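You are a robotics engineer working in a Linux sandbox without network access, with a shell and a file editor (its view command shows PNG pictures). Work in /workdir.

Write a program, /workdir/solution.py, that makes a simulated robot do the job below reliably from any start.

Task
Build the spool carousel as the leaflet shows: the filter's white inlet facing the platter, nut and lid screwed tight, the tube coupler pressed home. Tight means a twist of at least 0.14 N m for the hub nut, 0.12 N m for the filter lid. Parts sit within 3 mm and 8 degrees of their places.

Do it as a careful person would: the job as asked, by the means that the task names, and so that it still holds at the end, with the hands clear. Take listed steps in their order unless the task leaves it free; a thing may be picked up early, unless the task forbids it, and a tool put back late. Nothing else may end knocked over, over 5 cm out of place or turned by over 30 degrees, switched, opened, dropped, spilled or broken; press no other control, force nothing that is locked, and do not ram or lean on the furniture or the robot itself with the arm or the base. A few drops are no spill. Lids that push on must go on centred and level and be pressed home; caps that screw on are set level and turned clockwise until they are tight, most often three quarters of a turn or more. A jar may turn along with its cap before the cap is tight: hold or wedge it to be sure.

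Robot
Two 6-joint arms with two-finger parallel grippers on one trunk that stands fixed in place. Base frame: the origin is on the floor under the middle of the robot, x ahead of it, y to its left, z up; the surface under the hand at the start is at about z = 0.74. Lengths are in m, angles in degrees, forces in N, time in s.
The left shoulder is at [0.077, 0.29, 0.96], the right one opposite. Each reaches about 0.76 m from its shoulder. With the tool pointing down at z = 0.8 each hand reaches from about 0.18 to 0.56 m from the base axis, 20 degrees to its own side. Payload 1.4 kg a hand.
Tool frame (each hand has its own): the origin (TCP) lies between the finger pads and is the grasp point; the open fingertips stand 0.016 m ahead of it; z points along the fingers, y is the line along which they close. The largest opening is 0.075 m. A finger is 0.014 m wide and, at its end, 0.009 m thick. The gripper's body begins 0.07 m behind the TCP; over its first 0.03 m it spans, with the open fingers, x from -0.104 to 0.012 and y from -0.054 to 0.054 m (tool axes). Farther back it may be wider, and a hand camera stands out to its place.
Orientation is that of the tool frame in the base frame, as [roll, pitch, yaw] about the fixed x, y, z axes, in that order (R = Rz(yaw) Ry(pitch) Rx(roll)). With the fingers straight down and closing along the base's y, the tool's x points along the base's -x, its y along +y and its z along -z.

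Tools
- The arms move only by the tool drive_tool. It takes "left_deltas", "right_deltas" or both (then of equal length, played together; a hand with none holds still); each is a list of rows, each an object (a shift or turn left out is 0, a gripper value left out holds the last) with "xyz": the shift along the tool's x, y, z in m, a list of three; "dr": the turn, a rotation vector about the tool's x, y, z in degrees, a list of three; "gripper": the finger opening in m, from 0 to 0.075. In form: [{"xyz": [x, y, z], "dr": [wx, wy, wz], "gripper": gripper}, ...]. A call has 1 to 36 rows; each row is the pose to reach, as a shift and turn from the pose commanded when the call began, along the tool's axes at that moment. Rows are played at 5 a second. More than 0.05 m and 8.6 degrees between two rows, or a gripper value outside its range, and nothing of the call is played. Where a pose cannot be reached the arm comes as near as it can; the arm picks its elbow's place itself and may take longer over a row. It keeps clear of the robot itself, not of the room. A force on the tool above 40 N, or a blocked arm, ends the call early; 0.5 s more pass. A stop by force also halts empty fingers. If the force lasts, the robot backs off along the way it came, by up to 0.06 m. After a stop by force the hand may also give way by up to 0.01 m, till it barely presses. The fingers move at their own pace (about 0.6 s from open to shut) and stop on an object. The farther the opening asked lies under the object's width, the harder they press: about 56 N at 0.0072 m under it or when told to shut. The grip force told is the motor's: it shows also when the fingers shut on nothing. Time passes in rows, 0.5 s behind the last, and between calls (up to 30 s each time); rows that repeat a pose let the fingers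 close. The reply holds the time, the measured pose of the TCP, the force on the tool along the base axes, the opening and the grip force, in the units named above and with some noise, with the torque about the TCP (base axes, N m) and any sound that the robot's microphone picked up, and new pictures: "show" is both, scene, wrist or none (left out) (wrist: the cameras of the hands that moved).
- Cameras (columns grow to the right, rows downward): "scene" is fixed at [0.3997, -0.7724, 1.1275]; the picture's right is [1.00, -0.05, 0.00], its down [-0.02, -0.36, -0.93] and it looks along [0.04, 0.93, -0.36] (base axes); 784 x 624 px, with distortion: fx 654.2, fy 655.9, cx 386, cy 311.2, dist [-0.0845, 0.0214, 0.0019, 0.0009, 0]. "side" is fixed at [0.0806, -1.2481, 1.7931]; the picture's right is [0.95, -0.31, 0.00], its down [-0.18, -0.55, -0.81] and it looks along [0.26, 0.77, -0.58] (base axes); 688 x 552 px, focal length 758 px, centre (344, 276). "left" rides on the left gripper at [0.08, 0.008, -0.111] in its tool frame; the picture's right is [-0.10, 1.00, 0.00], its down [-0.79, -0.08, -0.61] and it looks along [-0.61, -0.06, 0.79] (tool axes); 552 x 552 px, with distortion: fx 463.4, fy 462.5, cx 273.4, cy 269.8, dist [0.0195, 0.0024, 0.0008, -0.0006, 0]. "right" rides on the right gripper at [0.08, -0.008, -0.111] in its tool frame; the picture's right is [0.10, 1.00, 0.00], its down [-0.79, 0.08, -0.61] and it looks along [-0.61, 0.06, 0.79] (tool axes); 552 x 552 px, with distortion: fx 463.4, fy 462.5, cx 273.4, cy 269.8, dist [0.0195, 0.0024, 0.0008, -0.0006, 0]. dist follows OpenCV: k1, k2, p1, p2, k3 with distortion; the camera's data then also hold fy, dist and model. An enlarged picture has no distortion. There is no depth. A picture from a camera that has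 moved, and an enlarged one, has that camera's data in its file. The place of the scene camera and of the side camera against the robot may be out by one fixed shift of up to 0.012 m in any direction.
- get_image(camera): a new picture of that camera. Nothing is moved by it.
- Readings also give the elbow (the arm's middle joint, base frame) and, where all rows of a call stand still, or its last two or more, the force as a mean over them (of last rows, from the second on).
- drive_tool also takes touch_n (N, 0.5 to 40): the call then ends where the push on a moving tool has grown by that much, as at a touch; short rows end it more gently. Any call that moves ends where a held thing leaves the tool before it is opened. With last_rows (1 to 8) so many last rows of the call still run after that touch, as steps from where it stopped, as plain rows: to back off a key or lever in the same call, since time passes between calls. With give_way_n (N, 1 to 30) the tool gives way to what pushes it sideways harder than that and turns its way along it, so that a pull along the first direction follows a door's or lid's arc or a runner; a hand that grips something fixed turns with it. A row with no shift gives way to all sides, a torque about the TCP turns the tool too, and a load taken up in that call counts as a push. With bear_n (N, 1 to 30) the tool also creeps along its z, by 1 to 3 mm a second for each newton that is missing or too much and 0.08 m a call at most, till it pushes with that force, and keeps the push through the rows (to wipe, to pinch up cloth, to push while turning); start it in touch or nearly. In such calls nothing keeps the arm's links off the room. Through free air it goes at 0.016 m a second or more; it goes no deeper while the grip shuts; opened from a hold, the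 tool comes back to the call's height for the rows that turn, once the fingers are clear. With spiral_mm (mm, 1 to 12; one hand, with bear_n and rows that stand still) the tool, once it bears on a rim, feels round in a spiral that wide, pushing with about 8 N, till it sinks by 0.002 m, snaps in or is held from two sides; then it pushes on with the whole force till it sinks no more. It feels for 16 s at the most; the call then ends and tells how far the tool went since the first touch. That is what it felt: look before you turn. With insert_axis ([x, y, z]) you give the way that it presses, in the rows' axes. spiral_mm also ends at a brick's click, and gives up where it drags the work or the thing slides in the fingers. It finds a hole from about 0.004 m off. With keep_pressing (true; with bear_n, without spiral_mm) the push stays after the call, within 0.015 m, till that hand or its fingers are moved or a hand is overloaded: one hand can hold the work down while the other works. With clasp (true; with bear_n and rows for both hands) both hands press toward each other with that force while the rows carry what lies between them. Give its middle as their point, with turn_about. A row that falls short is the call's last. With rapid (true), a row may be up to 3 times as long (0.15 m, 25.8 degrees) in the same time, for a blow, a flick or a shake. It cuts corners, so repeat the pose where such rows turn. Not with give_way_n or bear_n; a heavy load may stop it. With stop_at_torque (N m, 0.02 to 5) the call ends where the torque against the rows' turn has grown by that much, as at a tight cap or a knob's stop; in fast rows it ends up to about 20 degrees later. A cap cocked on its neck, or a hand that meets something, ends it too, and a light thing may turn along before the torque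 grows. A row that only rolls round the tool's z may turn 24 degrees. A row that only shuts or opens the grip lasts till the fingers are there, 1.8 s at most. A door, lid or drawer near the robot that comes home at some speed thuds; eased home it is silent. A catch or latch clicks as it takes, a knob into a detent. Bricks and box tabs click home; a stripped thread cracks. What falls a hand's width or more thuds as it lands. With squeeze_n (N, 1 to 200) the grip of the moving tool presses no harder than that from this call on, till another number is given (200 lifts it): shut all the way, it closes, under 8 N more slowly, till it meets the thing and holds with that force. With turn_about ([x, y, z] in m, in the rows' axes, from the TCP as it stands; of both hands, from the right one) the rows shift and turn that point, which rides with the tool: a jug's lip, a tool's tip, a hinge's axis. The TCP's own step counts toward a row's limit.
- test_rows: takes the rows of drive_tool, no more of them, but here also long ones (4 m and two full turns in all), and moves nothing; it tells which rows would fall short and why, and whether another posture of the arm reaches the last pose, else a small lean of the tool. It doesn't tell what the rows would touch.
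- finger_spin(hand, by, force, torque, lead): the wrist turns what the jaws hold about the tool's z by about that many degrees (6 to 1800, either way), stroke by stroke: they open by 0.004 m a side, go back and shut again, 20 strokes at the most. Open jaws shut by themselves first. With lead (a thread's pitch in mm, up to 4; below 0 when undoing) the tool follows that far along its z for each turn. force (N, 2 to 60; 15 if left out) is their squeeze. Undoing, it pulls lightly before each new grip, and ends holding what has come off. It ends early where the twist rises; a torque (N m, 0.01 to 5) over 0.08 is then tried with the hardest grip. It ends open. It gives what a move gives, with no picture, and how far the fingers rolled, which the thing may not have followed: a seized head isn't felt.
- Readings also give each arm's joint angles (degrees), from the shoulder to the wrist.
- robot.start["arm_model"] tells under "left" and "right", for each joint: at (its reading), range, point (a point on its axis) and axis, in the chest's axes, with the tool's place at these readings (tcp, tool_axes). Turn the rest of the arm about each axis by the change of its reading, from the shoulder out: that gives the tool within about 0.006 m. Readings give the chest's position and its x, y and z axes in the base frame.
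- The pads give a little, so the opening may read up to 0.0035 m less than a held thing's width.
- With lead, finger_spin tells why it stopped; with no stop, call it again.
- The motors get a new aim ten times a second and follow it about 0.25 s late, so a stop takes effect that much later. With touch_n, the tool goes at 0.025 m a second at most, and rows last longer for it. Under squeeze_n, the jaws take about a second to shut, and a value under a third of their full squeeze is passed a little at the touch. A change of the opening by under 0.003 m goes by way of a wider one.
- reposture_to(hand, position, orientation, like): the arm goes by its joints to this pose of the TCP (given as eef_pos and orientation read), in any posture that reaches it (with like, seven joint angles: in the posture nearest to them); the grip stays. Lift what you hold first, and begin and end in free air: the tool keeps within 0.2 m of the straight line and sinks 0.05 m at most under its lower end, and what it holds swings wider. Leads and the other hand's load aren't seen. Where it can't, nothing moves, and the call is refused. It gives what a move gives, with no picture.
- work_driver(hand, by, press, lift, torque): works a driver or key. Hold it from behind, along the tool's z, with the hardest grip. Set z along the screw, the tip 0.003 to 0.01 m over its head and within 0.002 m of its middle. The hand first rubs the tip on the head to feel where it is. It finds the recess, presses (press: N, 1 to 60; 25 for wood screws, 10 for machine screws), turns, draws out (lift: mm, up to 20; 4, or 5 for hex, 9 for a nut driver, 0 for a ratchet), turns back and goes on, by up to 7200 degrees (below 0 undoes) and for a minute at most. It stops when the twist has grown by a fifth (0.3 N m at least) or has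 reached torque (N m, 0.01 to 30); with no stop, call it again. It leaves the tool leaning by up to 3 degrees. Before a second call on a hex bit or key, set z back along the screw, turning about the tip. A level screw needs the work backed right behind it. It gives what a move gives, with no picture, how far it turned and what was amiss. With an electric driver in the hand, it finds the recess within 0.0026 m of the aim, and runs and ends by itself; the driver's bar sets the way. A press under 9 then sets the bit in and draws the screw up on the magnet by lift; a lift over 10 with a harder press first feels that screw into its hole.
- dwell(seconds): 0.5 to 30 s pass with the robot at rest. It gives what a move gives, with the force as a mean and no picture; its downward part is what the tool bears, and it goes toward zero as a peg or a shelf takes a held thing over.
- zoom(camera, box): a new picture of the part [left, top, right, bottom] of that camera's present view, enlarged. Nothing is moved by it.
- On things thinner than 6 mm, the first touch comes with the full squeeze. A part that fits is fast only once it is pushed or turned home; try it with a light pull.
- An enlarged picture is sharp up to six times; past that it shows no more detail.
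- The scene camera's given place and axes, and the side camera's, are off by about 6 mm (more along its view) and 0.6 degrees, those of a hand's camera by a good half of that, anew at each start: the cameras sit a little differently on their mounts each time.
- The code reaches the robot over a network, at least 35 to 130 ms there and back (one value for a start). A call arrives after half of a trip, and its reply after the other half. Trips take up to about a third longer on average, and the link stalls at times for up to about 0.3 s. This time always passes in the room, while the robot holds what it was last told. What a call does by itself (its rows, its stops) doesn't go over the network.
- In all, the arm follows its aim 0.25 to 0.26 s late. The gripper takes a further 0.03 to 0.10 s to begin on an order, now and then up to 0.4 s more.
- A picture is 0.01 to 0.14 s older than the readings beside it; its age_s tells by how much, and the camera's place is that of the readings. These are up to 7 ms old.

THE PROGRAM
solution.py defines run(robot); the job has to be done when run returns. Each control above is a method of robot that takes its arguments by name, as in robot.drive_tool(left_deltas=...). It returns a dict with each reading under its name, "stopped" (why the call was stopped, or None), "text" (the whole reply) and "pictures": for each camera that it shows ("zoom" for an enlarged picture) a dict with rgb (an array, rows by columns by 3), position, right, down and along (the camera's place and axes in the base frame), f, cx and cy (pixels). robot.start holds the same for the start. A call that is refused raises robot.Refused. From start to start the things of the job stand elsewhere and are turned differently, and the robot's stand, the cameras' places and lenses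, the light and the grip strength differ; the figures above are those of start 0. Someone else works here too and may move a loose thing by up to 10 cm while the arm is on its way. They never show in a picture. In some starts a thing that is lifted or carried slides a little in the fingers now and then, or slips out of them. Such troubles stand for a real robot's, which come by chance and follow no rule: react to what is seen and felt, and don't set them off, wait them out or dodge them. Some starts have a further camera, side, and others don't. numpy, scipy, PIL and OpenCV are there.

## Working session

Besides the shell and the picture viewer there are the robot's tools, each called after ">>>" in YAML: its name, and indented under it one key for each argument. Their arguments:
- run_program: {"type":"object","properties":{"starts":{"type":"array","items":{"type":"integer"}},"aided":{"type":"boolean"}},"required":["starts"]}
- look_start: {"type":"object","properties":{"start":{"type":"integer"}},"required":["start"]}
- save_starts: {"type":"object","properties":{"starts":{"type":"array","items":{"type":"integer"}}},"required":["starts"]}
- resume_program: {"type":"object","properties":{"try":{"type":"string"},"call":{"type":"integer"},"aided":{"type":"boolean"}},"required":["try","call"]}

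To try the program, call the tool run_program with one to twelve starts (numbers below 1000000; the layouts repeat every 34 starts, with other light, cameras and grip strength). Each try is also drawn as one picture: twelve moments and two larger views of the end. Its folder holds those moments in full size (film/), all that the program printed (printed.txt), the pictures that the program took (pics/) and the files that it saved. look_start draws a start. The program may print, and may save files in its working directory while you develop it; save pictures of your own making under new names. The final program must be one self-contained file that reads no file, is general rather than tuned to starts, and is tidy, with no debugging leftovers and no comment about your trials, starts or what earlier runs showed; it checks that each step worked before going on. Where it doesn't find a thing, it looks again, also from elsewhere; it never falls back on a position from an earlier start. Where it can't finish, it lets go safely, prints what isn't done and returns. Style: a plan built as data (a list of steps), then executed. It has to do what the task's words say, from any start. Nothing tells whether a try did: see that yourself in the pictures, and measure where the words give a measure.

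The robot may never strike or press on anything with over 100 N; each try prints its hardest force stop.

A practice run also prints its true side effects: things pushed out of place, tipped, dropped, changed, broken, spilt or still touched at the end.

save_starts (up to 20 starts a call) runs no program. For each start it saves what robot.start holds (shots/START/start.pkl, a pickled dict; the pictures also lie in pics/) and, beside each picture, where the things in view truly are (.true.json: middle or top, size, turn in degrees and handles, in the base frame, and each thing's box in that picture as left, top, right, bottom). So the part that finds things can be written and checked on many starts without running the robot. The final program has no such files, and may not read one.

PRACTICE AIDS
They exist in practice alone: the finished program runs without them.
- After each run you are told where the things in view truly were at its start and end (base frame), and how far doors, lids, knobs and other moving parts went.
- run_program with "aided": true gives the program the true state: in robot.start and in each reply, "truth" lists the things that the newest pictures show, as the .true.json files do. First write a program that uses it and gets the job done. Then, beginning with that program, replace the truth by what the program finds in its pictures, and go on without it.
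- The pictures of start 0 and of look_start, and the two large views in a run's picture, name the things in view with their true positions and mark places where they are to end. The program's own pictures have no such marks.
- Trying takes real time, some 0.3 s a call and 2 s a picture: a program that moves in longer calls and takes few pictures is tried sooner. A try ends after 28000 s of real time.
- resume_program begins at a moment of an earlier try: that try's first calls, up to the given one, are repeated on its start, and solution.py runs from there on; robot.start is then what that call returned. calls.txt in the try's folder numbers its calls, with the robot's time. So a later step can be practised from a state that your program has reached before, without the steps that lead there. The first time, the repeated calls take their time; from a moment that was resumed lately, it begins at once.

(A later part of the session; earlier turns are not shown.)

```bash
cd /workdir && wc -l src/*.py && cat src/k_skills.py
```

```text
   190 src/a_geometry.py
   207 src/b_solids.py
   114 src/c_parts.py
   210 src/d_vision.py
   247 src/e_arm.py
    63 src/f_calibration.py
   242 src/g_finding.py
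   128 src/h_room.py
   208 src/i_bench.py
    89 src/j_grasps.py
   414 src/k_skills.py
    37 src/l_plan.py
  2149 total


# ---------------------------------------------------------------------------------------------
# Taking and putting
# ---------------------------------------------------------------------------------------------

SQUEEZE = 25
GIVE = 0.25 * MM


class Misfit(Trouble):
    """The load cannot go to its seat the way it is held."""


@dataclass(eq=False)
class Load:
    """A part in a hand. In the tool's frame, `held` is its pose as last seen and `expected` as known otherwise."""
    arm: Arm
    part: Thing
    held: np.ndarray
    expected: np.ndarray
    width: float

    @property
    def spheres(self):
        dots = apply(self.held, self.part.shape.dots[::4])
        return np.c_[dots, np.full(len(dots), 2 * MM)]

    def update(self):
        self.part.pose = self.arm.pose @ self.held

    def error(self, T):
        """How far the part is from where it would be with the tool at T."""
        return self.arm.error(T, self.held[:3, 3])


class Handler(Bench):
    """Takes parts up, carries them and sets them down."""

    def __init__(self, robot, plan):
        super().__init__(robot, plan)
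        self.load, self.tried = None, []

    def choose(self, part, seat, arms, near=None):
        """The (cost, arm, grasp) that best takes a part to a seat; `near` is a tool pose to keep to."""
        table, options = grasps(part, self.besides(part)), []
        poses = part.pose @ table
        for arm in arms:
            room = self.room(arm, part)
            costs = taking_effort(arm, part, table, room)
            rows = np.isfinite(costs).any(1)
            if part.kind == 'ball':
                costs += putting_effort(arm, part.kind, table, seat, room).min()
            else:
                costs[rows] += best_turned(putting_effort(arm, part.kind, table[rows], seat, room), seat.turns)
            for tried_arm, T in self.tried:
                if tried_arm is arm and np.linalg.norm(T[:3, 3] - part.middle) < 0.05:
                    costs += 3 * np.exp(-(np.linalg.norm(poses[..., :3, :3] - T[:3, :3], axis=(2, 3)) / 0.5) ** 2)
            change = 0 if near is None else 3 * np.minimum(np.linalg.norm(poses[..., :3, :3] - near[:3, :3], axis=(2, 3)), 0.5)
            best = np.unravel_index((costs + change).argmin(), costs.shape)
            options.append((costs[best], arm, table[best]))
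        return min(options, key=lambda option: option[0])

    def over(self, arm, part, grasp, gap):
        """The tool's pose for a grasp, raised till the fingertips are `gap` above the part."""
        T = part.pose @ grasp
        return above(arm, T, part.top + gap - apply(T, [[0.006, 0, 0.016], [-0.006, 0, 0.016]])[:, 2].min())

    def lose(self, part, point):
        """Forgets a part that is not where it was thought to be, and looks for it round a point."""
        self.things.remove(part)
        self.mistakes.append((part.kind, part.middle))
        self.recover(part.kind, point)

    def locate(self, arm, part, reach):
        fit = self.measure(arm, part, reach=reach)
        if fit is None:
            self.lose(part, part.middle)
            raise Trouble(f'the {part.kind} was not where it had been seen')
        part.pose = fit.pose

    def take(self, part, seat, arm, grasp):
        """Picks a part up so that it can go to a seat."""
        kind = KINDS[part.kind]
        opening = min(kind.width * MM + ELBOW_ROOM, WIDE_OPEN)
        T, room = self.over(arm, part, grasp, 0.025), self.room(arm)
        lookouts = [above(arm, T, height) for height in np.arange(0, 0.1, 0.01)]
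        self.go(arm, lookouts[(room.clearance(lookouts, hull(WIDE_OPEN)) > 0.012).argmax()], WIDE_OPEN)
        self.track_around(arm.look(), part.middle)
        for reach in (0.01, 0.003):
            self.locate(arm, part, reach)
            cost, _, grasp = self.choose(part, seat, [arm], arm.goal)
            log('  grasp', f'{cost:.2f}', tool_text(part.pose @ grasp))  #DEV
            if cost == np.inf:
                raise Trouble(f'there is no room to take the {part.kind}')
            if arm.width > opening + 0.003:
                arm.grip(opening, squeeze_n=SQUEEZE)
            T = self.over(arm, part, grasp, 0.006)
            change = difference(T, arm.goal)
            if np.linalg.norm(change[3:]) > 12 * DEG:
                self.go(arm, T, show=False)
            elif np.linalg.norm(change[:3]) > 3 * MM or np.linalg.norm(change[3:]) > 3 * DEG:
                arm.glide(T, 0.015, hold=1)
        T = part.pose @ grasp
        self.tried.append((arm, T))
        arm.descend(T, 1.2 * MM, PAD)
        log('  down', arm.error(T, PAD) / MM)  #DEV
        before = arm.pose
        arm.grip(0, squeeze_n=SQUEEZE)
        log('  shut', f'{arm.width / MM:.1f}', arm.reading('gripper_force'), arm.error(T, PAD) / MM)  #DEV
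        if not -4 < arm.width / MM - kind.width < 1.5:
            arm.grip(opening)
            arm.glide(self.over(arm, part, grasp, 0.02), 0.015)
            raise Trouble(f'the fingers did not get hold of the {part.kind}')
        held = inv(nudged(before, difference(arm.pose, before) / 2)) @ part.pose
        held = pose(swing(held[:3, 2], held[:3, 2] * [1, 0, 1]) @ held[:3, :3], held[:3, 3] * [1, 0, 1])
        self.load = Load(arm, part, held, held, arm.width)
        arm.follow([above(arm, T, 0.035 * t) for t in eased(3)], hold=1, free=False)
        self.feel()

    def feel(self):
        """Checks that the load is still in the fingers."""
        load = self.load
        if load.arm.width < load.width - 0.005:
            self.load = None
            self.lose(load.part, (load.part.middle + load.arm.pose[:3, 3]) / 2 * [1, 1, 0] + UP * TABLE)
            raise Trouble(f'the {load.part.kind} slipped out of the fingers')
        load.update()

    def sight_load(self, view):
        """Measures how the load sits in the fingers; it may have slid or tipped in them."""
        load = self.load
        load.update()
        part, shape, across = load.part, load.part.shape, unit(view.tool[:3, 1] * [1, 1, 0])
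        axes = np.kron(np.eye(2), np.c_[np.cross(across, UP), across, UP])
        firm, loose = (axes @ np.diag(np.square(np.r_[np.array(shifts) * MM, np.array(turns) * DEG])) @ axes.T
                       for shifts, turns in (((0.8, 0.4, 0.6), (0.6, 1.5, 3)), ((2.5, 0.4, 4), (1, 6, 4))))
        others, expected = in_the_way(view, shape, part.pose, self.besides(part)), view.tool @ load.expected
        fit = fit_edges([view], shape, slide(view, shape, part.pose, 0.003, others)[0], firm, 1.2 * MM, others, expected)
        moved = np.linalg.norm(fit.pose[:3, 3] - expected[:3, 3]) > 2.5 * MM
        log('  held', f'{fit.share:.2f} {fit.seen:.0f}', step_text(fit.pose, expected, axes))  #DEV
        if moved or fit.share < 0.62:
            pad = apply(view.tool, PAD)
            guesses = [raised(nudged(pose(p=pad), np.r_[0, 0, 0, across * tilt * DEG]) @ shifted(expected, -pad), -sink * MM)
                       for sink in (-4, 0, 4, 8, 12) for tilt in (-10, 0, 10)]
            tried = sorted((slide(view, shape, T, 0.005, others) for T in guesses), key=lambda pair: -pair[1])
            slid = max((fit_edges([view], shape, T, loose, 1.5 * MM, others, expected) for T, _ in tried[:4]), key=lambda fit: fit.share)
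            log('  slid', f'{slid.share:.2f} {slid.seen:.0f}', step_text(slid.pose, expected, axes))  #DEV
            if slid.share > max(0.45, fit.share + (-0.02 if moved else 0.08)):
                fit, load.expected = slid, inv(view.tool) @ slid.pose
        show(view, f'held {part.kind} {fit.share:.2f}', [(shape, fit.pose, others)])  #DEV
        if fit.share < 0.3:
            raise Misfit(f'the {part.kind} does not sit in the fingers as it should')
        load.held, part.pose = inv(view.tool) @ fit.pose, fit.pose

    def carry(self, seat):
        """Carries the load over a seat. Gives the turn about the seat's axis with which it is to go in."""
        load = self.load
        arm, turns = load.arm, np.array([spin(yaw * DEG) for yaw in YAWS])
        if load.part.kind == 'ball':
            table, middle = grasps(Thing('ball', seat.pose), []), load.part.shape.middle
            R = table[:, 0][putting_effort(arm, 'ball', table, seat, self.room(arm, load.part)).min(1).argmin()][:3, :3].T
            load.held = load.expected = pose(R, apply(load.held, middle) - R @ middle)
        costs = putting_effort(arm, load.part.kind, turns @ inv(load.held), replace(seat, drop=seat.drop + 1.5 * MM), self.room(arm, load.part))
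        costs[YAWS % seat.turns > 0] = np.inf
        if costs.min() == np.inf:
            raise Misfit(f'there is no room to put the {load.part.kind} down')
        turn = turns[costs.argmin()]
        nearby = [t.top for t in self.built if apart(t.pose, seat.pose) < 0.06]
        height = max([seat.entry + HOVER] + [top + 0.008 - seat.pose[2, 3] for top in nearby])
        T = above(arm, seat.pose @ turn @ inv(load.held), height)
        log('  put', f'{costs.min():.2f}', tool_text(T))  #DEV
        self.go(arm, T, load=load)
        self.feel()
        return turn

    def release(self):
        """Lets go of the load and lifts the hand clear of it."""
        load, self.load = self.load, None
        arm, part = load.arm, load.part
        load.update()
        arm.grip(min(KINDS[part.kind].width * MM + 8 * MM, WIDE_OPEN))
        self.withdraw(arm, max(t.top for t in self.things if apart(t.pose, part.pose) < 0.01))

    def withdraw(self, arm, height):
        """Lifts a hand straight up till its fingertips are above some height."""
        T = arm.pose
        rise = max(height + 0.012 - apply(T, [0, 0, 0.016])[2], 0.005)
        arm.follow([above(arm, T, rise * t) for t in eased(rise / 0.012)], hold=2, show=True)

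    def free_seats(self, part):
        """Some free places on the table, near the base, where a part may be set down."""
        points = level_grid(0.02, bounds=((0.24, 0.58), (-0.36, 0.42))).reshape(-1, 3)
        points = points[(points[:, :2] @ self.area.equations[:, :2].T + self.area.equations[:, 2]).max(1) < 0.02]
        boxes = [box for t in self.besides(part) if t.kind != 'leaflet' for box in footprints(t.shape, t.pose)]
        gaps = Room(boxes + self.clutter, self.all('leaflet')[0].pose, self.wall).distance(points) - part.shape.radius
        merit = np.minimum(gaps, 0.04) - 0.1 * np.linalg.norm(points[:, :2] - [0.38, 0], axis=1)
        seats = []
        for i in np.argsort(-merit):
            if gaps[i] > 0.012 and len(seats) < 6 and all(np.linalg.norm(points[i] - s.pose[:3, 3]) > 0.07 for s in seats):
                seats.append(Seat(pose(p=points[i]), drop=0.0))
        return seats

    def set_down(self, seat):
        """Sets the load down on the table."""
        load = self.load
        arm, part = load.arm, load.part
        turn = self.carry(seat)
        self.sight_load(arm.zoom(part.middle, part.shape.size + 0.01))
        T = seat.pose @ turn @ inv(load.held)
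        arm.glide(raised(T, 0.005), 0.01, hold=1)
        arm.glide(raised(T, -0.002), 0.003, hold=1, free=False)
        self.release()
        part.pose = pose(p=[*part.pose[:2, 3], TABLE]) @ spin(heading(part.pose))

    def fetch(self, kind, seat):
        """Picks up a part for a seat; where that is awkward or out of reach, by way of a free place."""
        for _ in range(3):
            if not self.loose(kind):
                self.recover(kind, self.base.middle)
            if not self.loose(kind):
                raise Trouble(f'the {kind} is not to be seen')
            options = [(*self.choose(part, seat, self.arms), part, seat) for part in self.loose(kind)]
            cost, arm, grasp, part, _ = min(options, key=lambda option: option[0])
            if cost > AWKWARD:
                for place in self.free_seats(part):
                    first = self.choose(part, place, self.arms)
                    if first[0] < cost:
                        was = part.pose
                        for turn in range(0, 360, 360 if seat.turns == 10 else 50):
                            part.pose = place.pose @ spin(turn * DEG)
                            total = 0.4 * first[0] + self.choose(part, seat, self.arms)[0] + 2 + 8 * (kind == 'washer')
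                            options.append((total, *first[1:], part, Seat(part.pose, seat.turns // 360 * 350 + 10)))
                        part.pose = was
            cost, arm, grasp, part, place = min(options, key=lambda option: option[0])
            log(kind, arm.name, f'{cost:.2f}', tool_text(part.pose @ grasp), 'via free place' * (place is not seat))  #DEV
            if cost == np.inf:
                raise Trouble(f'the {kind} is out of reach')
            self.take(part, place, arm, grasp)
            if place is seat:
                return
            self.set_down(place)
        raise Trouble(f'the {kind} could not be brought within reach')


class Fitter(Handler):
    """Puts parts in their places on the base."""

    def seat(self, step):
        """The seat of a step's part, as things stand now."""
        return Seat(self.onto(step).pose @ step.seat, step.turns, step.entry * MM, step.drop * MM, 90 * bool(step.twist))

    def onto(self, step):
        return next(t for t in self.built if t.kind == step.onto)

    def sight_base(self, view, *enlarged):
        """Brings the base's pose up to date from pictures taken in one place; if it has been moved, it is looked for."""
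        base = self.base
        others = in_the_way(view, base.shape, base.pose, self.besides(base))
        level = pose(p=[*base.pose[:2, 3], TABLE]) @ spin(heading(base.pose))
        spread = [3 * MM, 3 * MM, 0.8 * MM, 0.2 * DEG, 0.2 * DEG, 2 * DEG]
        fit = fit_edges([view], base.shape, level, spread, 2 * MM, others)
        if fit.share < 0.7:
            fits = [fit_edges([view], base.shape, slide(view, base.shape, level, 0.012, others)[0], spread, 3 * MM, others), fit]
            fit = max(fits, key=lambda fit: fit.share)
        show(view, f'base {fit.share:.2f}', [(base.shape, fit.pose, others)])  #DEV
        log('  base', f'{fit.share:.2f} {fit.seen:.0f}', step_text(fit.pose, base.pose), f'z {(fit.pose[2, 3] - TABLE) / MM:.1f}')  #DEV
        if fit.share < 0.45:
            self.seek_base(self.working, view)
            raise Trouble('the base was not where it had been')
        if enlarged:
            wide = fit  #DEV
            fit = fit_edges([view, *enlarged], base.shape, fit.pose, spread, 0.6 * MM, others, level)
            log('  close', f'{fit.share:.2f} {fit.seen:.0f}', step_text(fit.pose, wide.pose))  #DEV
        self.shift(base, fit.pose)

    def seek_base(self, arm, view):
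        """Looks for the base, first in a picture at hand and then from higher up."""
        base, load = self.base, self.load
        carried = models([load.part]) if load else []
        on_top = [(part.shape, inv(base.pose) @ part.pose) for part in self.built[1:]]
        for T in [None, *self.circle(arm, base.middle, 6, (0.3, 0.38))]:
            if T is not None:
                self.go(arm, T, load=load)
                view, carried = arm.look(), [(load.part.shape, arm.pose @ load.held)] if load else []
            fit = find_base(view, lambda B: carried + [(shape, B @ local) for shape, local in on_top])
            if fit:
                self.shift(base, pose(p=[*fit.pose[:2, 3], TABLE]) @ spin(heading(fit.pose)))
                return

    def line_up(self, step, turn):
        """Measures the load and its seat afresh. Gives the tool's pose that puts it in the seat."""
        load, onto = self.load, self.onto(step)
        arm, part = load.arm, load.part
        self.feel()
        wide, entry = arm.look(), raised(self.seat(step).pose, step.entry * MM)[:3, 3]
        view = arm.zoom((part.middle + entry) / 2, part.shape.size + np.linalg.norm(part.middle - entry) / 2 + 0.006)
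        self.sight_load(view)
        self.sight_base(wide, view)
        if onto is not self.base:
            spread = [1 * MM, 1 * MM, 0.2 * MM, 0.3 * DEG, 0.3 * DEG, 5 * DEG]
            fit = self.measure(arm, onto, spread=spread, reach=0.002, view=None if onto.shape.size > 0.05 else view)
            if fit:
                self.shift(onto, fit.pose)
        seat = self.seat(step).pose @ turn
        if step.turns == 10:
            seat = seat @ spin(heading(inv(seat) @ part.pose))
        return seat @ inv(load.held)

    def push(self, path, force, hold=1, **options):
        """Moves the load along a path while pushing it down."""
        arm, push = self.load.arm, -UP * force
        arm.follow(path, hold, free=False, wrench=np.r_[push, np.cross(path[-1][:3, :3] @ self.load.held[:3, 3], push)], **options)

    def press(self, T, force):
        """Presses the load towards a tool pose, harder and harder, and eases off again."""
        load = self.load
        for push in [*np.arange(3, force, 4), force, force, 0]:
            if load.error(T)[2] < -4 * MM - force * GIVE:
                raise Trouble(f'nothing bears the {load.part.kind}')
            self.push([raised(T, load.error(T)[2])], push)
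            log('  press', push, load.error(T) / MM, load.arm.reading('wrist_force'), sound(load.arm))  #DEV

    def sink(self, T, height, pace):
        """Lowers the load to some height above its seat. Tells whether it got there."""
        load = self.load
        load.arm.glide(raised(T, height), pace, hold=2, free=False)
        log(f'  sunk to {height / MM:.0f}:', load.error(T) / MM, load.arm.reading('wrist_force'), sound(load.arm))  #DEV
        return load.error(T)[2] < height + 2.5 * MM

    def peck(self, step, T):
        """One attempt to get the load from just above the mouth of its seat into it."""
        load, entry, drop = self.load, step.entry * MM, step.drop * MM
        first = max(entry - 6 * MM, drop)
        if step.twist:
            self.sink(T, entry - 8 * MM, 0.003)
            return self.screw(step, T)
        arrived = self.sink(T, first, 0.003) and (first == drop or self.sink(T, drop, 0.008))
        if step.press and load.error(T)[2] < max(entry - 3 * MM, 8 * MM):
            self.press(T, step.press)
            return load.error(T)[2] < 2 * MM
        if not arrived and load.error(T)[2] < entry - 4 * MM:
            self.press(T, 6)
            self.sink(T, drop, 0.004)
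        return load.error(T)[2] < drop + (4.5 if step.kind == 'ball' else 2.5) * MM

    def insert(self, step):
        """Puts the load in its seat. A miss tells how high it sits in the fingers, which pictures tell less well."""
        load, entry = self.load, step.entry * MM
        arm = load.arm
        turn = self.carry(self.seat(step))
        for _ in range(5):
            T = self.line_up(step, turn)
            arm.descend(raised(T, entry + 5 * MM), 1.2 * MM, load.held[:3, 3])
            log('  settled', load.error(T) / MM)  #DEV
            T = self.line_up(step, turn)
            log('  before', load.error(T) / MM)  #DEV
            side_look(arm, load.part.middle)  #DEV
            if self.peck(step, T):
                return
            side_look(arm, load.part.middle)  #DEV
            excess, sight = entry - 0.5 * MM - load.error(T)[2], arm.camera[:3, 3] - load.held[:3, 3]
            if abs(excess) < 5 * MM:
                load.expected = load.held = shifted(load.held, 0.7 * excess * sight / (arm.pose[2, :3] @ sight))
            arm.goal = arm.pose
            arm.glide(above(arm, T, entry + 0.014), 0.008, hold=2, free=False, show=True)
        raise Misfit(f'the {step.kind} does not go in')

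    def inspect(self, step, part):
        """Looks whether a part that has been let go sits in its place."""
        arm, shape = self.working, part.shape
        part.pose = self.seat(step).pose @ spin(heading(inv(self.seat(step).pose) @ part.pose))
        self.built.append(part)
        try:
            self.sight_base(arm.look())
        finally:
            self.built.remove(part)
        view, seat = arm.zoom(raised(part.pose, 0.004)[:3, 3] + shape.middle, shape.size + 0.014), part.pose
        others = in_the_way(view, shape, seat, self.besides(part))
        rises = (0,) if part.kind == 'ball' else (0, 3, 7, 12)
        spread = [0.6 * MM, 0.6 * MM, (max(rises) + 0.1) * MM, 2 * DEG, 2 * DEG, 10 * DEG]
        starts = [slide(view, shape, raised(seat, rise * MM), 0.002, others)[0] for rise in rises]
        fit = max((fit_edges([view], shape, T, spread, 1.5 * MM, others, seat) for T in starts), key=lambda fit: fit.share)
        colours = likeness(view, part.kind, fit.pose, others)
        show(view, f'check {part.kind} {fit.share:.2f} {colours:.2f}', [(shape, fit.pose, others)])  #DEV
        log('  check', f'{fit.share:.2f} {colours:.2f} {fit.seen:.0f}', step_text(fit.pose, seat))  #DEV
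        side_look(arm, part.middle)  #DEV
        if fit.share < 0.4 or colours < 0.6:
            self.lose(part, part.middle)
            raise Trouble(f'the {part.kind} did not stay in its place')
        if fit.pose[2, 3] - seat[2, 3] > 2.5 * MM:
            part.pose = fit.pose
            raise Trouble(f'the {part.kind} stands too high')
        part.pose = seat @ spin(heading(inv(seat) @ fit.pose))
        self.built.append(part)

    def perform(self, step):
        self.tried = []
        for _ in range(6):
            try:
                if self.load is None:
                    self.fetch(step.kind, self.seat(step))
                part = self.load.part
                self.insert(step)
                self.feel()
                self.release()
                return self.inspect(step, part)
            except Trouble as trouble:
                log('TROUBLE', trouble)  #DEV
                if not RETRY: raise  #DEV
        raise Trouble(f'the {step.kind} is not in its place')

    def screw(self, step, T):
        raise NotImplementedError
```

```bash
cd /workdir && cat src/e_arm.py src/l_plan.py
```

```text
# ---------------------------------------------------------------------------------------------
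# The hand and the arm
# ---------------------------------------------------------------------------------------------

WIDE_OPEN = 0.075
SHELF = Shape([block('dark', (-100, 161), (-445, 445), (810, 863))])


class Hand:
    """The gripper at some opening: the outline of its fingers, and what it hides from its camera."""

    OUTLINES = ([(6.04, 2.62, 16), (6.12, 7.34, -11.05), (6.33, 20.92, -44)],
                [(5.5, 0, 16), (-4.86, 0, 16), (-17.55, 0.05, 2.18), (-47.5, 2.08, -31)])
    PIECES = ([(x, y, z) for xs, ys, z in (((-5.5, 6.5), (-0.5, 3.6), 17), ((-31, 6.7), (-0.5, 8.2), -11))
               for x in xs for y in ys],
              [(x, y, z) for xs, ys, z in (((-31, 6.7), (-0.5, 8.2), -10), ((-100, 7), (2, 31), -62))
               for x in xs for y in ys])
    BODY = block('dark', (-110, 13), (-80, 80), (-120, -56))
    middle = np.zeros(3)

    def __init__(self, opening):
        self.half = opening / 2 / MM
        fingers = [Convex('dark', finger) for piece in self.PIECES for finger in self.pair(piece)]
        self.blocks = Shape([self.BODY] + fingers).blocks

    def pair(self, points):
        return [(np.array(points) + [0, self.half, 0]) * [1, side, 1] for side in (-1, 1)]

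    def edges(self, eye):
        lines = [(a * MM, b * MM) for o in self.OUTLINES for line in self.pair(o) for a, b in zip(line, line[1:])]
        points = np.vstack([a + np.outer(np.linspace(0.15, 0.85, 12), b - a) for a, b in lines])
        return points, np.repeat([unit(b - a) for a, b in lines], 12, 0), np.ones(len(points))


class Friction:
    """Learns how far each joint trails its command: a bias and a dead band, both growing with the load."""

    SCATTER = np.diag([(0.5 * MM) ** 2] * 3 + [(0.17 * DEG) ** 2] * 3)
    DRIFT = np.diag(np.r_[[0.005, 0.02, 0.02, 0.01, 0.005, 0.005], np.zeros(18)] * DEG) ** 2

    def __init__(self):
        self.values = DEG * np.ravel([[0, 0, -0.1, 0.03, 0, 0], [0] * 6, [0.26, 0.3, 0.3, 0.36, 0.38, 0.33], [0, 0.05, 0.06, 0.1, 0.1, 0]])
        self.doubt = np.diag(DEG * np.ravel([[0.03, 0.15, 0.2, 0.1, 0.03, 0.03], [0, 0.02, 0.02, 0.15, 0.15, 0],
                                             [0.07] * 6, [0, 0.015, 0.02, 0.05, 0.05, 0]])) ** 2

    @staticmethod
    def terms(way, load):
        return np.hstack([np.diag(term) for term in (np.ones(6), load, way, way * abs(load))])

    def lead(self, way, load):
        """What must be added to the commands of joints that go `way` (1 or -1) or are to stand (0)."""
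        return self.terms(way, load) @ self.values

    def learn(self, way, load, trail, jacobian):
        moved, terms, spread = way != 0, self.terms(way, load), np.linalg.pinv(jacobian)
        noise = (spread @ self.SCATTER @ spread.T + np.eye(6) * (0.07 * DEG) ** 2)[np.ix_(moved, moved)]
        terms, miss = terms[moved], (trail - terms @ self.values)[moved]
        self.doubt = self.doubt + self.DRIFT
        weight = np.linalg.inv(terms @ self.doubt @ terms.T + noise)
        if miss @ weight @ miss < 30:
            gain = self.doubt @ terms.T @ weight
            self.values, self.doubt = self.values + gain @ miss, self.doubt - gain @ terms @ self.doubt


class Arm:
    """One arm. The poses it takes and gives are true ones; its calibration relates them to the motors'."""

    STIFFNESS = np.array([80.0, 80.0, 80.0, 10.0, 10.0, 10.0])
    NEGLIGIBLE = np.array([0.05, 0.03, 0.03, 0.06, 0.12, 0.3]) * DEG
    # Rows: joint offsets, flex per N m of weight, play, the shoulder's step and the hand's step.
    UNITS = np.array([[DEG] * 6] * 3 + [[MM] * 3 + [DEG] * 3] * 2)
    USUAL = UNITS * [[0] * 6, [0, 0.04, 0.06, 0.45, 0.35, 0], [0.13, 0, 0, 0.02, 0.05, 0.05], [0] * 6, [0] * 6]
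    SPREAD = UNITS * [[2.5] * 6, [0.001, 0.04, 0.06, 0.15, 0.15, 0.001], [0.05, 0.02, 0.03, 0.02, 0.03, 0.03],
                      [5, 5, 5, 1, 1, 0.001], [1, 1, 1.5, 0.15, 0.15, 0.1]]

    def __init__(self, robot, name, side):
        self.robot, self.name, self.chain = robot, name, Chain(side)
        self.mount, self.white = np.eye(4), np.ones(3)
        self.friction, self.slack = Friction(), np.zeros(6)
        self.q = None
        self.take(robot.start)
        self.adjust(self.USUAL)
        self.aim = self.chain.forward(self.q)
        self.lens = View(robot.start['pictures'][name])
        self.told_camera = inv(self.aim) @ self.lens.told

    # Readings and calibration

    def take(self, reply):
        self.reply = reply
        turn = Rotation.from_euler('xyz', self.reading('orientation'), degrees=True).as_matrix()
        q = self.chain.inverse(pose(turn, self.reading('eef_pos')))
        if np.isnan(q).any():
            q = self.reading('joint angles')[[0, 1, 3, 4, 5, 6]] * DEG
        if self.q is not None:
            self.slack = np.clip(self.slack + (q - self.q) / (0.15 * DEG), -1, 1)
        self.q = q
        self.width = float(self.reading('grip_width'))

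    def reading(self, name):
        return np.array(self.reply[f'{self.name}_{name}'], float)

    def adjust(self, errors):
        self.errors = errors
        self.offsets, self.flex, self.play = errors[:3]
        self.true = Chain(self.chain.side, *errors[3:])
        self.goal = self.pose

    def deviation(self, q, slack):
        return self.offsets + self.flex * self.chain.gravity(q) - self.play * slack

    @property
    def pose(self):
        return self.true.forward(self.q + self.deviation(self.q, self.slack))

    @property
    def camera(self):
        """The camera's pose in the tool's frame."""
        return self.mount @ self.told_camera

    def motors(self, T):
        """The motor angles that put the tool at a true pose, with the play in the middle."""
        q = self.true.inverse(T)
        if np.isnan(q).any():
            raise Trouble(f'the {self.name} arm cannot reach that far')
        return q - self.deviation(q - self.offsets, 0)

    def room(self, T):
        q = self.true.inverse(T)
        return np.minimum(Chain.room(q), Chain.room(q - self.offsets))

    # Pictures

    def view(self, picture, q, slack, opening):
        tool = self.true.forward(q + self.deviation(q, slack))
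        view = View(picture, blockers=[(Hand(opening), tool), (SHELF, np.eye(4))], white=self.white)
        view.place = tool @ self.mount @ inv(self.chain.forward(q)) @ view.told
        view.tool, view.source = tool, (picture, q, slack, opening)
        return view

    def look(self):
        """A fresh picture from the hand's camera."""
        reply = self.reply
        if self.name not in reply.get('pictures', {}):
            reply = self.robot.get_image(camera=self.name)
        self.reply = dict(self.reply, pictures={})
        return self.view(reply['pictures'][self.name], self.q, self.slack, self.width)

    def zoom(self, point, radius):
        """An enlarged picture of what lies within `radius` of a point."""
        self.lens.place = self.pose @ self.camera
        size = self.lens.size
        half = int(np.clip(radius / self.lens.pixel_size(point), size.min() / 8, size.min() / 2 - 1))
        u, v = np.clip(self.lens.project(point), half, size - half).astype(int).tolist()
        reply = self.robot.zoom(camera=self.name, box=[u - half, v - half, u + half, v + half])
        return self.view(reply['pictures']['zoom'], self.q, self.slack, self.width)

    # Motion

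    def drive(self, qs, grip=None, show=False, grip_row=0, **options):
        """Commands motor angles, one set a row; steps that are too long for a row are divided."""
        aims, last = [], self.aim
        for q in qs:
            step = difference(self.chain.forward(q), last)
            count = int(max(np.linalg.norm(step[:3]) / 0.048, np.linalg.norm(step[3:]) / (8.3 * DEG))) + 1
            aims += [nudged(last, step * (k + 1) / count) for k in range(count)]
            last = aims[-1]
        for first in range(0, len(aims), 36):
            batch = aims[first:first + 36]
            deltas = [inv(self.aim) @ aim for aim in batch]
            rows = [{'xyz': d[:3, 3].tolist(), 'dr': (rotvec(d) / DEG).tolist()} for d in deltas]
            if grip is not None:
                rows[-grip_row]['gripper'] = float(np.clip(grip, 0, WIDE_OPEN))
            if show and first + 36 >= len(aims):
                options['show'] = 'wrist'
            self.take(self.robot.drive_tool(**{self.name + '_deltas': rows}, **options))
            self.aim = batch[-1]
            why = self.reply['stopped'] or next((v for k, v in self.reply.items() if 'out of reach' in k), None)
            if why:
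                self.anchor()
                raise Trouble(f'the {self.name} arm was stopped: {why}')

    @property
    def command(self):
        return self.chain.inverse(self.aim)

    def anchor(self):
        """Sets the commanded pose outright, to where the arm is."""
        T = self.chain.forward(self.q)
        angles = Rotation.from_matrix(T[:3, :3]).as_euler('xyz', degrees=True)
        with suppress(self.robot.Refused):
            self.take(self.robot.reposture_to(hand=self.name, position=T[:3, 3].tolist(), orientation=angles.tolist()))
        self.aim, self.goal = T, self.pose

    def pushing(self, q, wrench):
        """What must be added to the motors' commands for the tool to exert a wrench."""
        return self.chain.jacobian(q, self.chain.forward(q)[:3, 3]).T @ wrench / self.STIFFNESS

    def follow(self, path, hold=0, grip=None, show=False, free=True, wrench=None, **options):
        """Moves through true poses, one a row. In free air it learns how far each joint trails."""
        way, travel, edge, rows = np.zeros(6), np.zeros(6), self.q - self.play * self.slack, []
        for T in path:
            q = self.motors(T)
            change = np.where(abs(q - edge) > self.NEGLIGIBLE, q - edge, 0)
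            travel = np.where(change * travel < 0, 0, travel) + change
            way, edge = np.sign(travel), edge + change
            rest = np.where(way == 0, self.q, edge + self.play * way)
            rows.append(rest + self.friction.lead(way, self.chain.gravity(q)) + (0 if wrench is None else self.pushing(q, wrench)))
        self.goal = path[-1]
        self.drive(rows + rows[-1:] * hold, grip, show, **options)
        if free and hold:
            way, jacobian = way * (abs(travel) > 0.35 * DEG), self.chain.jacobian(q, self.aim[:3, 3])
            self.friction.learn(way, self.chain.gravity(q), rows[-1] - self.q, jacobian)

    def glide(self, T, step=0.03, **options):
        """Moves straight to a pose, at most `step` a row, easing in and out."""
        self.follow(straight(self.goal, T, step), **options)

    def error(self, T, point=(0, 0, 0)):
        """How far a point that rides with the tool is from where it would be with the tool at T."""
        return apply(self.pose, point) - apply(T, point)

    def descend(self, T, tolerance, point=(0, 0, 0), step=0.01):
        """Comes down on a pose in free air; if it misses sideways, it rises a little and comes down again."""
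        self.glide(T, step, hold=1)
        for _ in range(3):
            if np.linalg.norm(self.error(T, point) * [1, 1, 0.5]) > tolerance:
                self.follow([raised(T, 0.005), raised(T, 0.005), raised(T, 0.002), T], hold=1)

    def grip(self, opening, **options):
        """Eases the joints, so that the tool stays where it is, and then moves the fingers."""
        self.follow([self.pose], hold=1, grip=opening, free=False, grip_row=1, **options)


def eased(length):
    """Fractions of a way that is `length` rows long at full speed."""
    count = int(np.ceil(length * 1.3 + 0.5 * (length > 0.6))) or 1
    t = np.arange(1, count + 1) / count
    return 0.4 * t + 0.6 * t * t * (3 - 2 * t)


def straight(start, end, step):
    change = difference(end, start)
    length = max(np.linalg.norm(change[:3]) / step, np.linalg.norm(change[3:]) / (8 * DEG))
    return [nudged(start, change * t) for t in eased(length)]


# ---------------------------------------------------------------------------------------------
# The plan
# ---------------------------------------------------------------------------------------------

@dataclass(frozen=True)
class Step:
    """One part of the leaflet: it goes to `seat` in the frame of the part `onto`.

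    entry and drop: how far above the seat, in mm, it begins to engage and the fingers let go of it;
    turns: it may be turned by multiples of so many degrees; press (N) and twist (N m): what makes it fast.
    """
    kind: str
    onto: str
    seat: np.ndarray
    entry: float
    drop: float = 0.0
    turns: int = 10
    press: float = 0.0
    twist: float = 0.0


PLAN = [
    Step('cage', 'base', at(z=6), entry=61),
    *[Step('ball', 'cage', at(turn=pocket) @ at(42), entry=4, drop=4) for pocket in range(0, 360, 60)],
    Step('platter', 'base', at(z=25), entry=42),
    Step('adapter', 'platter', at(z=4), entry=22),
    Step('bearing', 'base', at(z=44), entry=23, drop=5),
    Step('washer', 'base', at(z=51), entry=16, drop=4.5),
    Step('nut', 'base', at(z=53), entry=14, twist=0.14),
    Step('post', 'base', at(120, 0, 6), entry=20, turns=90, press=10),
    Step('housing', 'base', at(120, 0, 72), entry=14, turns=360, press=10),
    Step('felt', 'housing', at(z=18), entry=20, drop=12),
    Step('lid', 'housing', at(z=32), entry=6, twist=0.12),
    Step('coupler', 'lid', at(z=6.7), entry=6, press=15),
]
```

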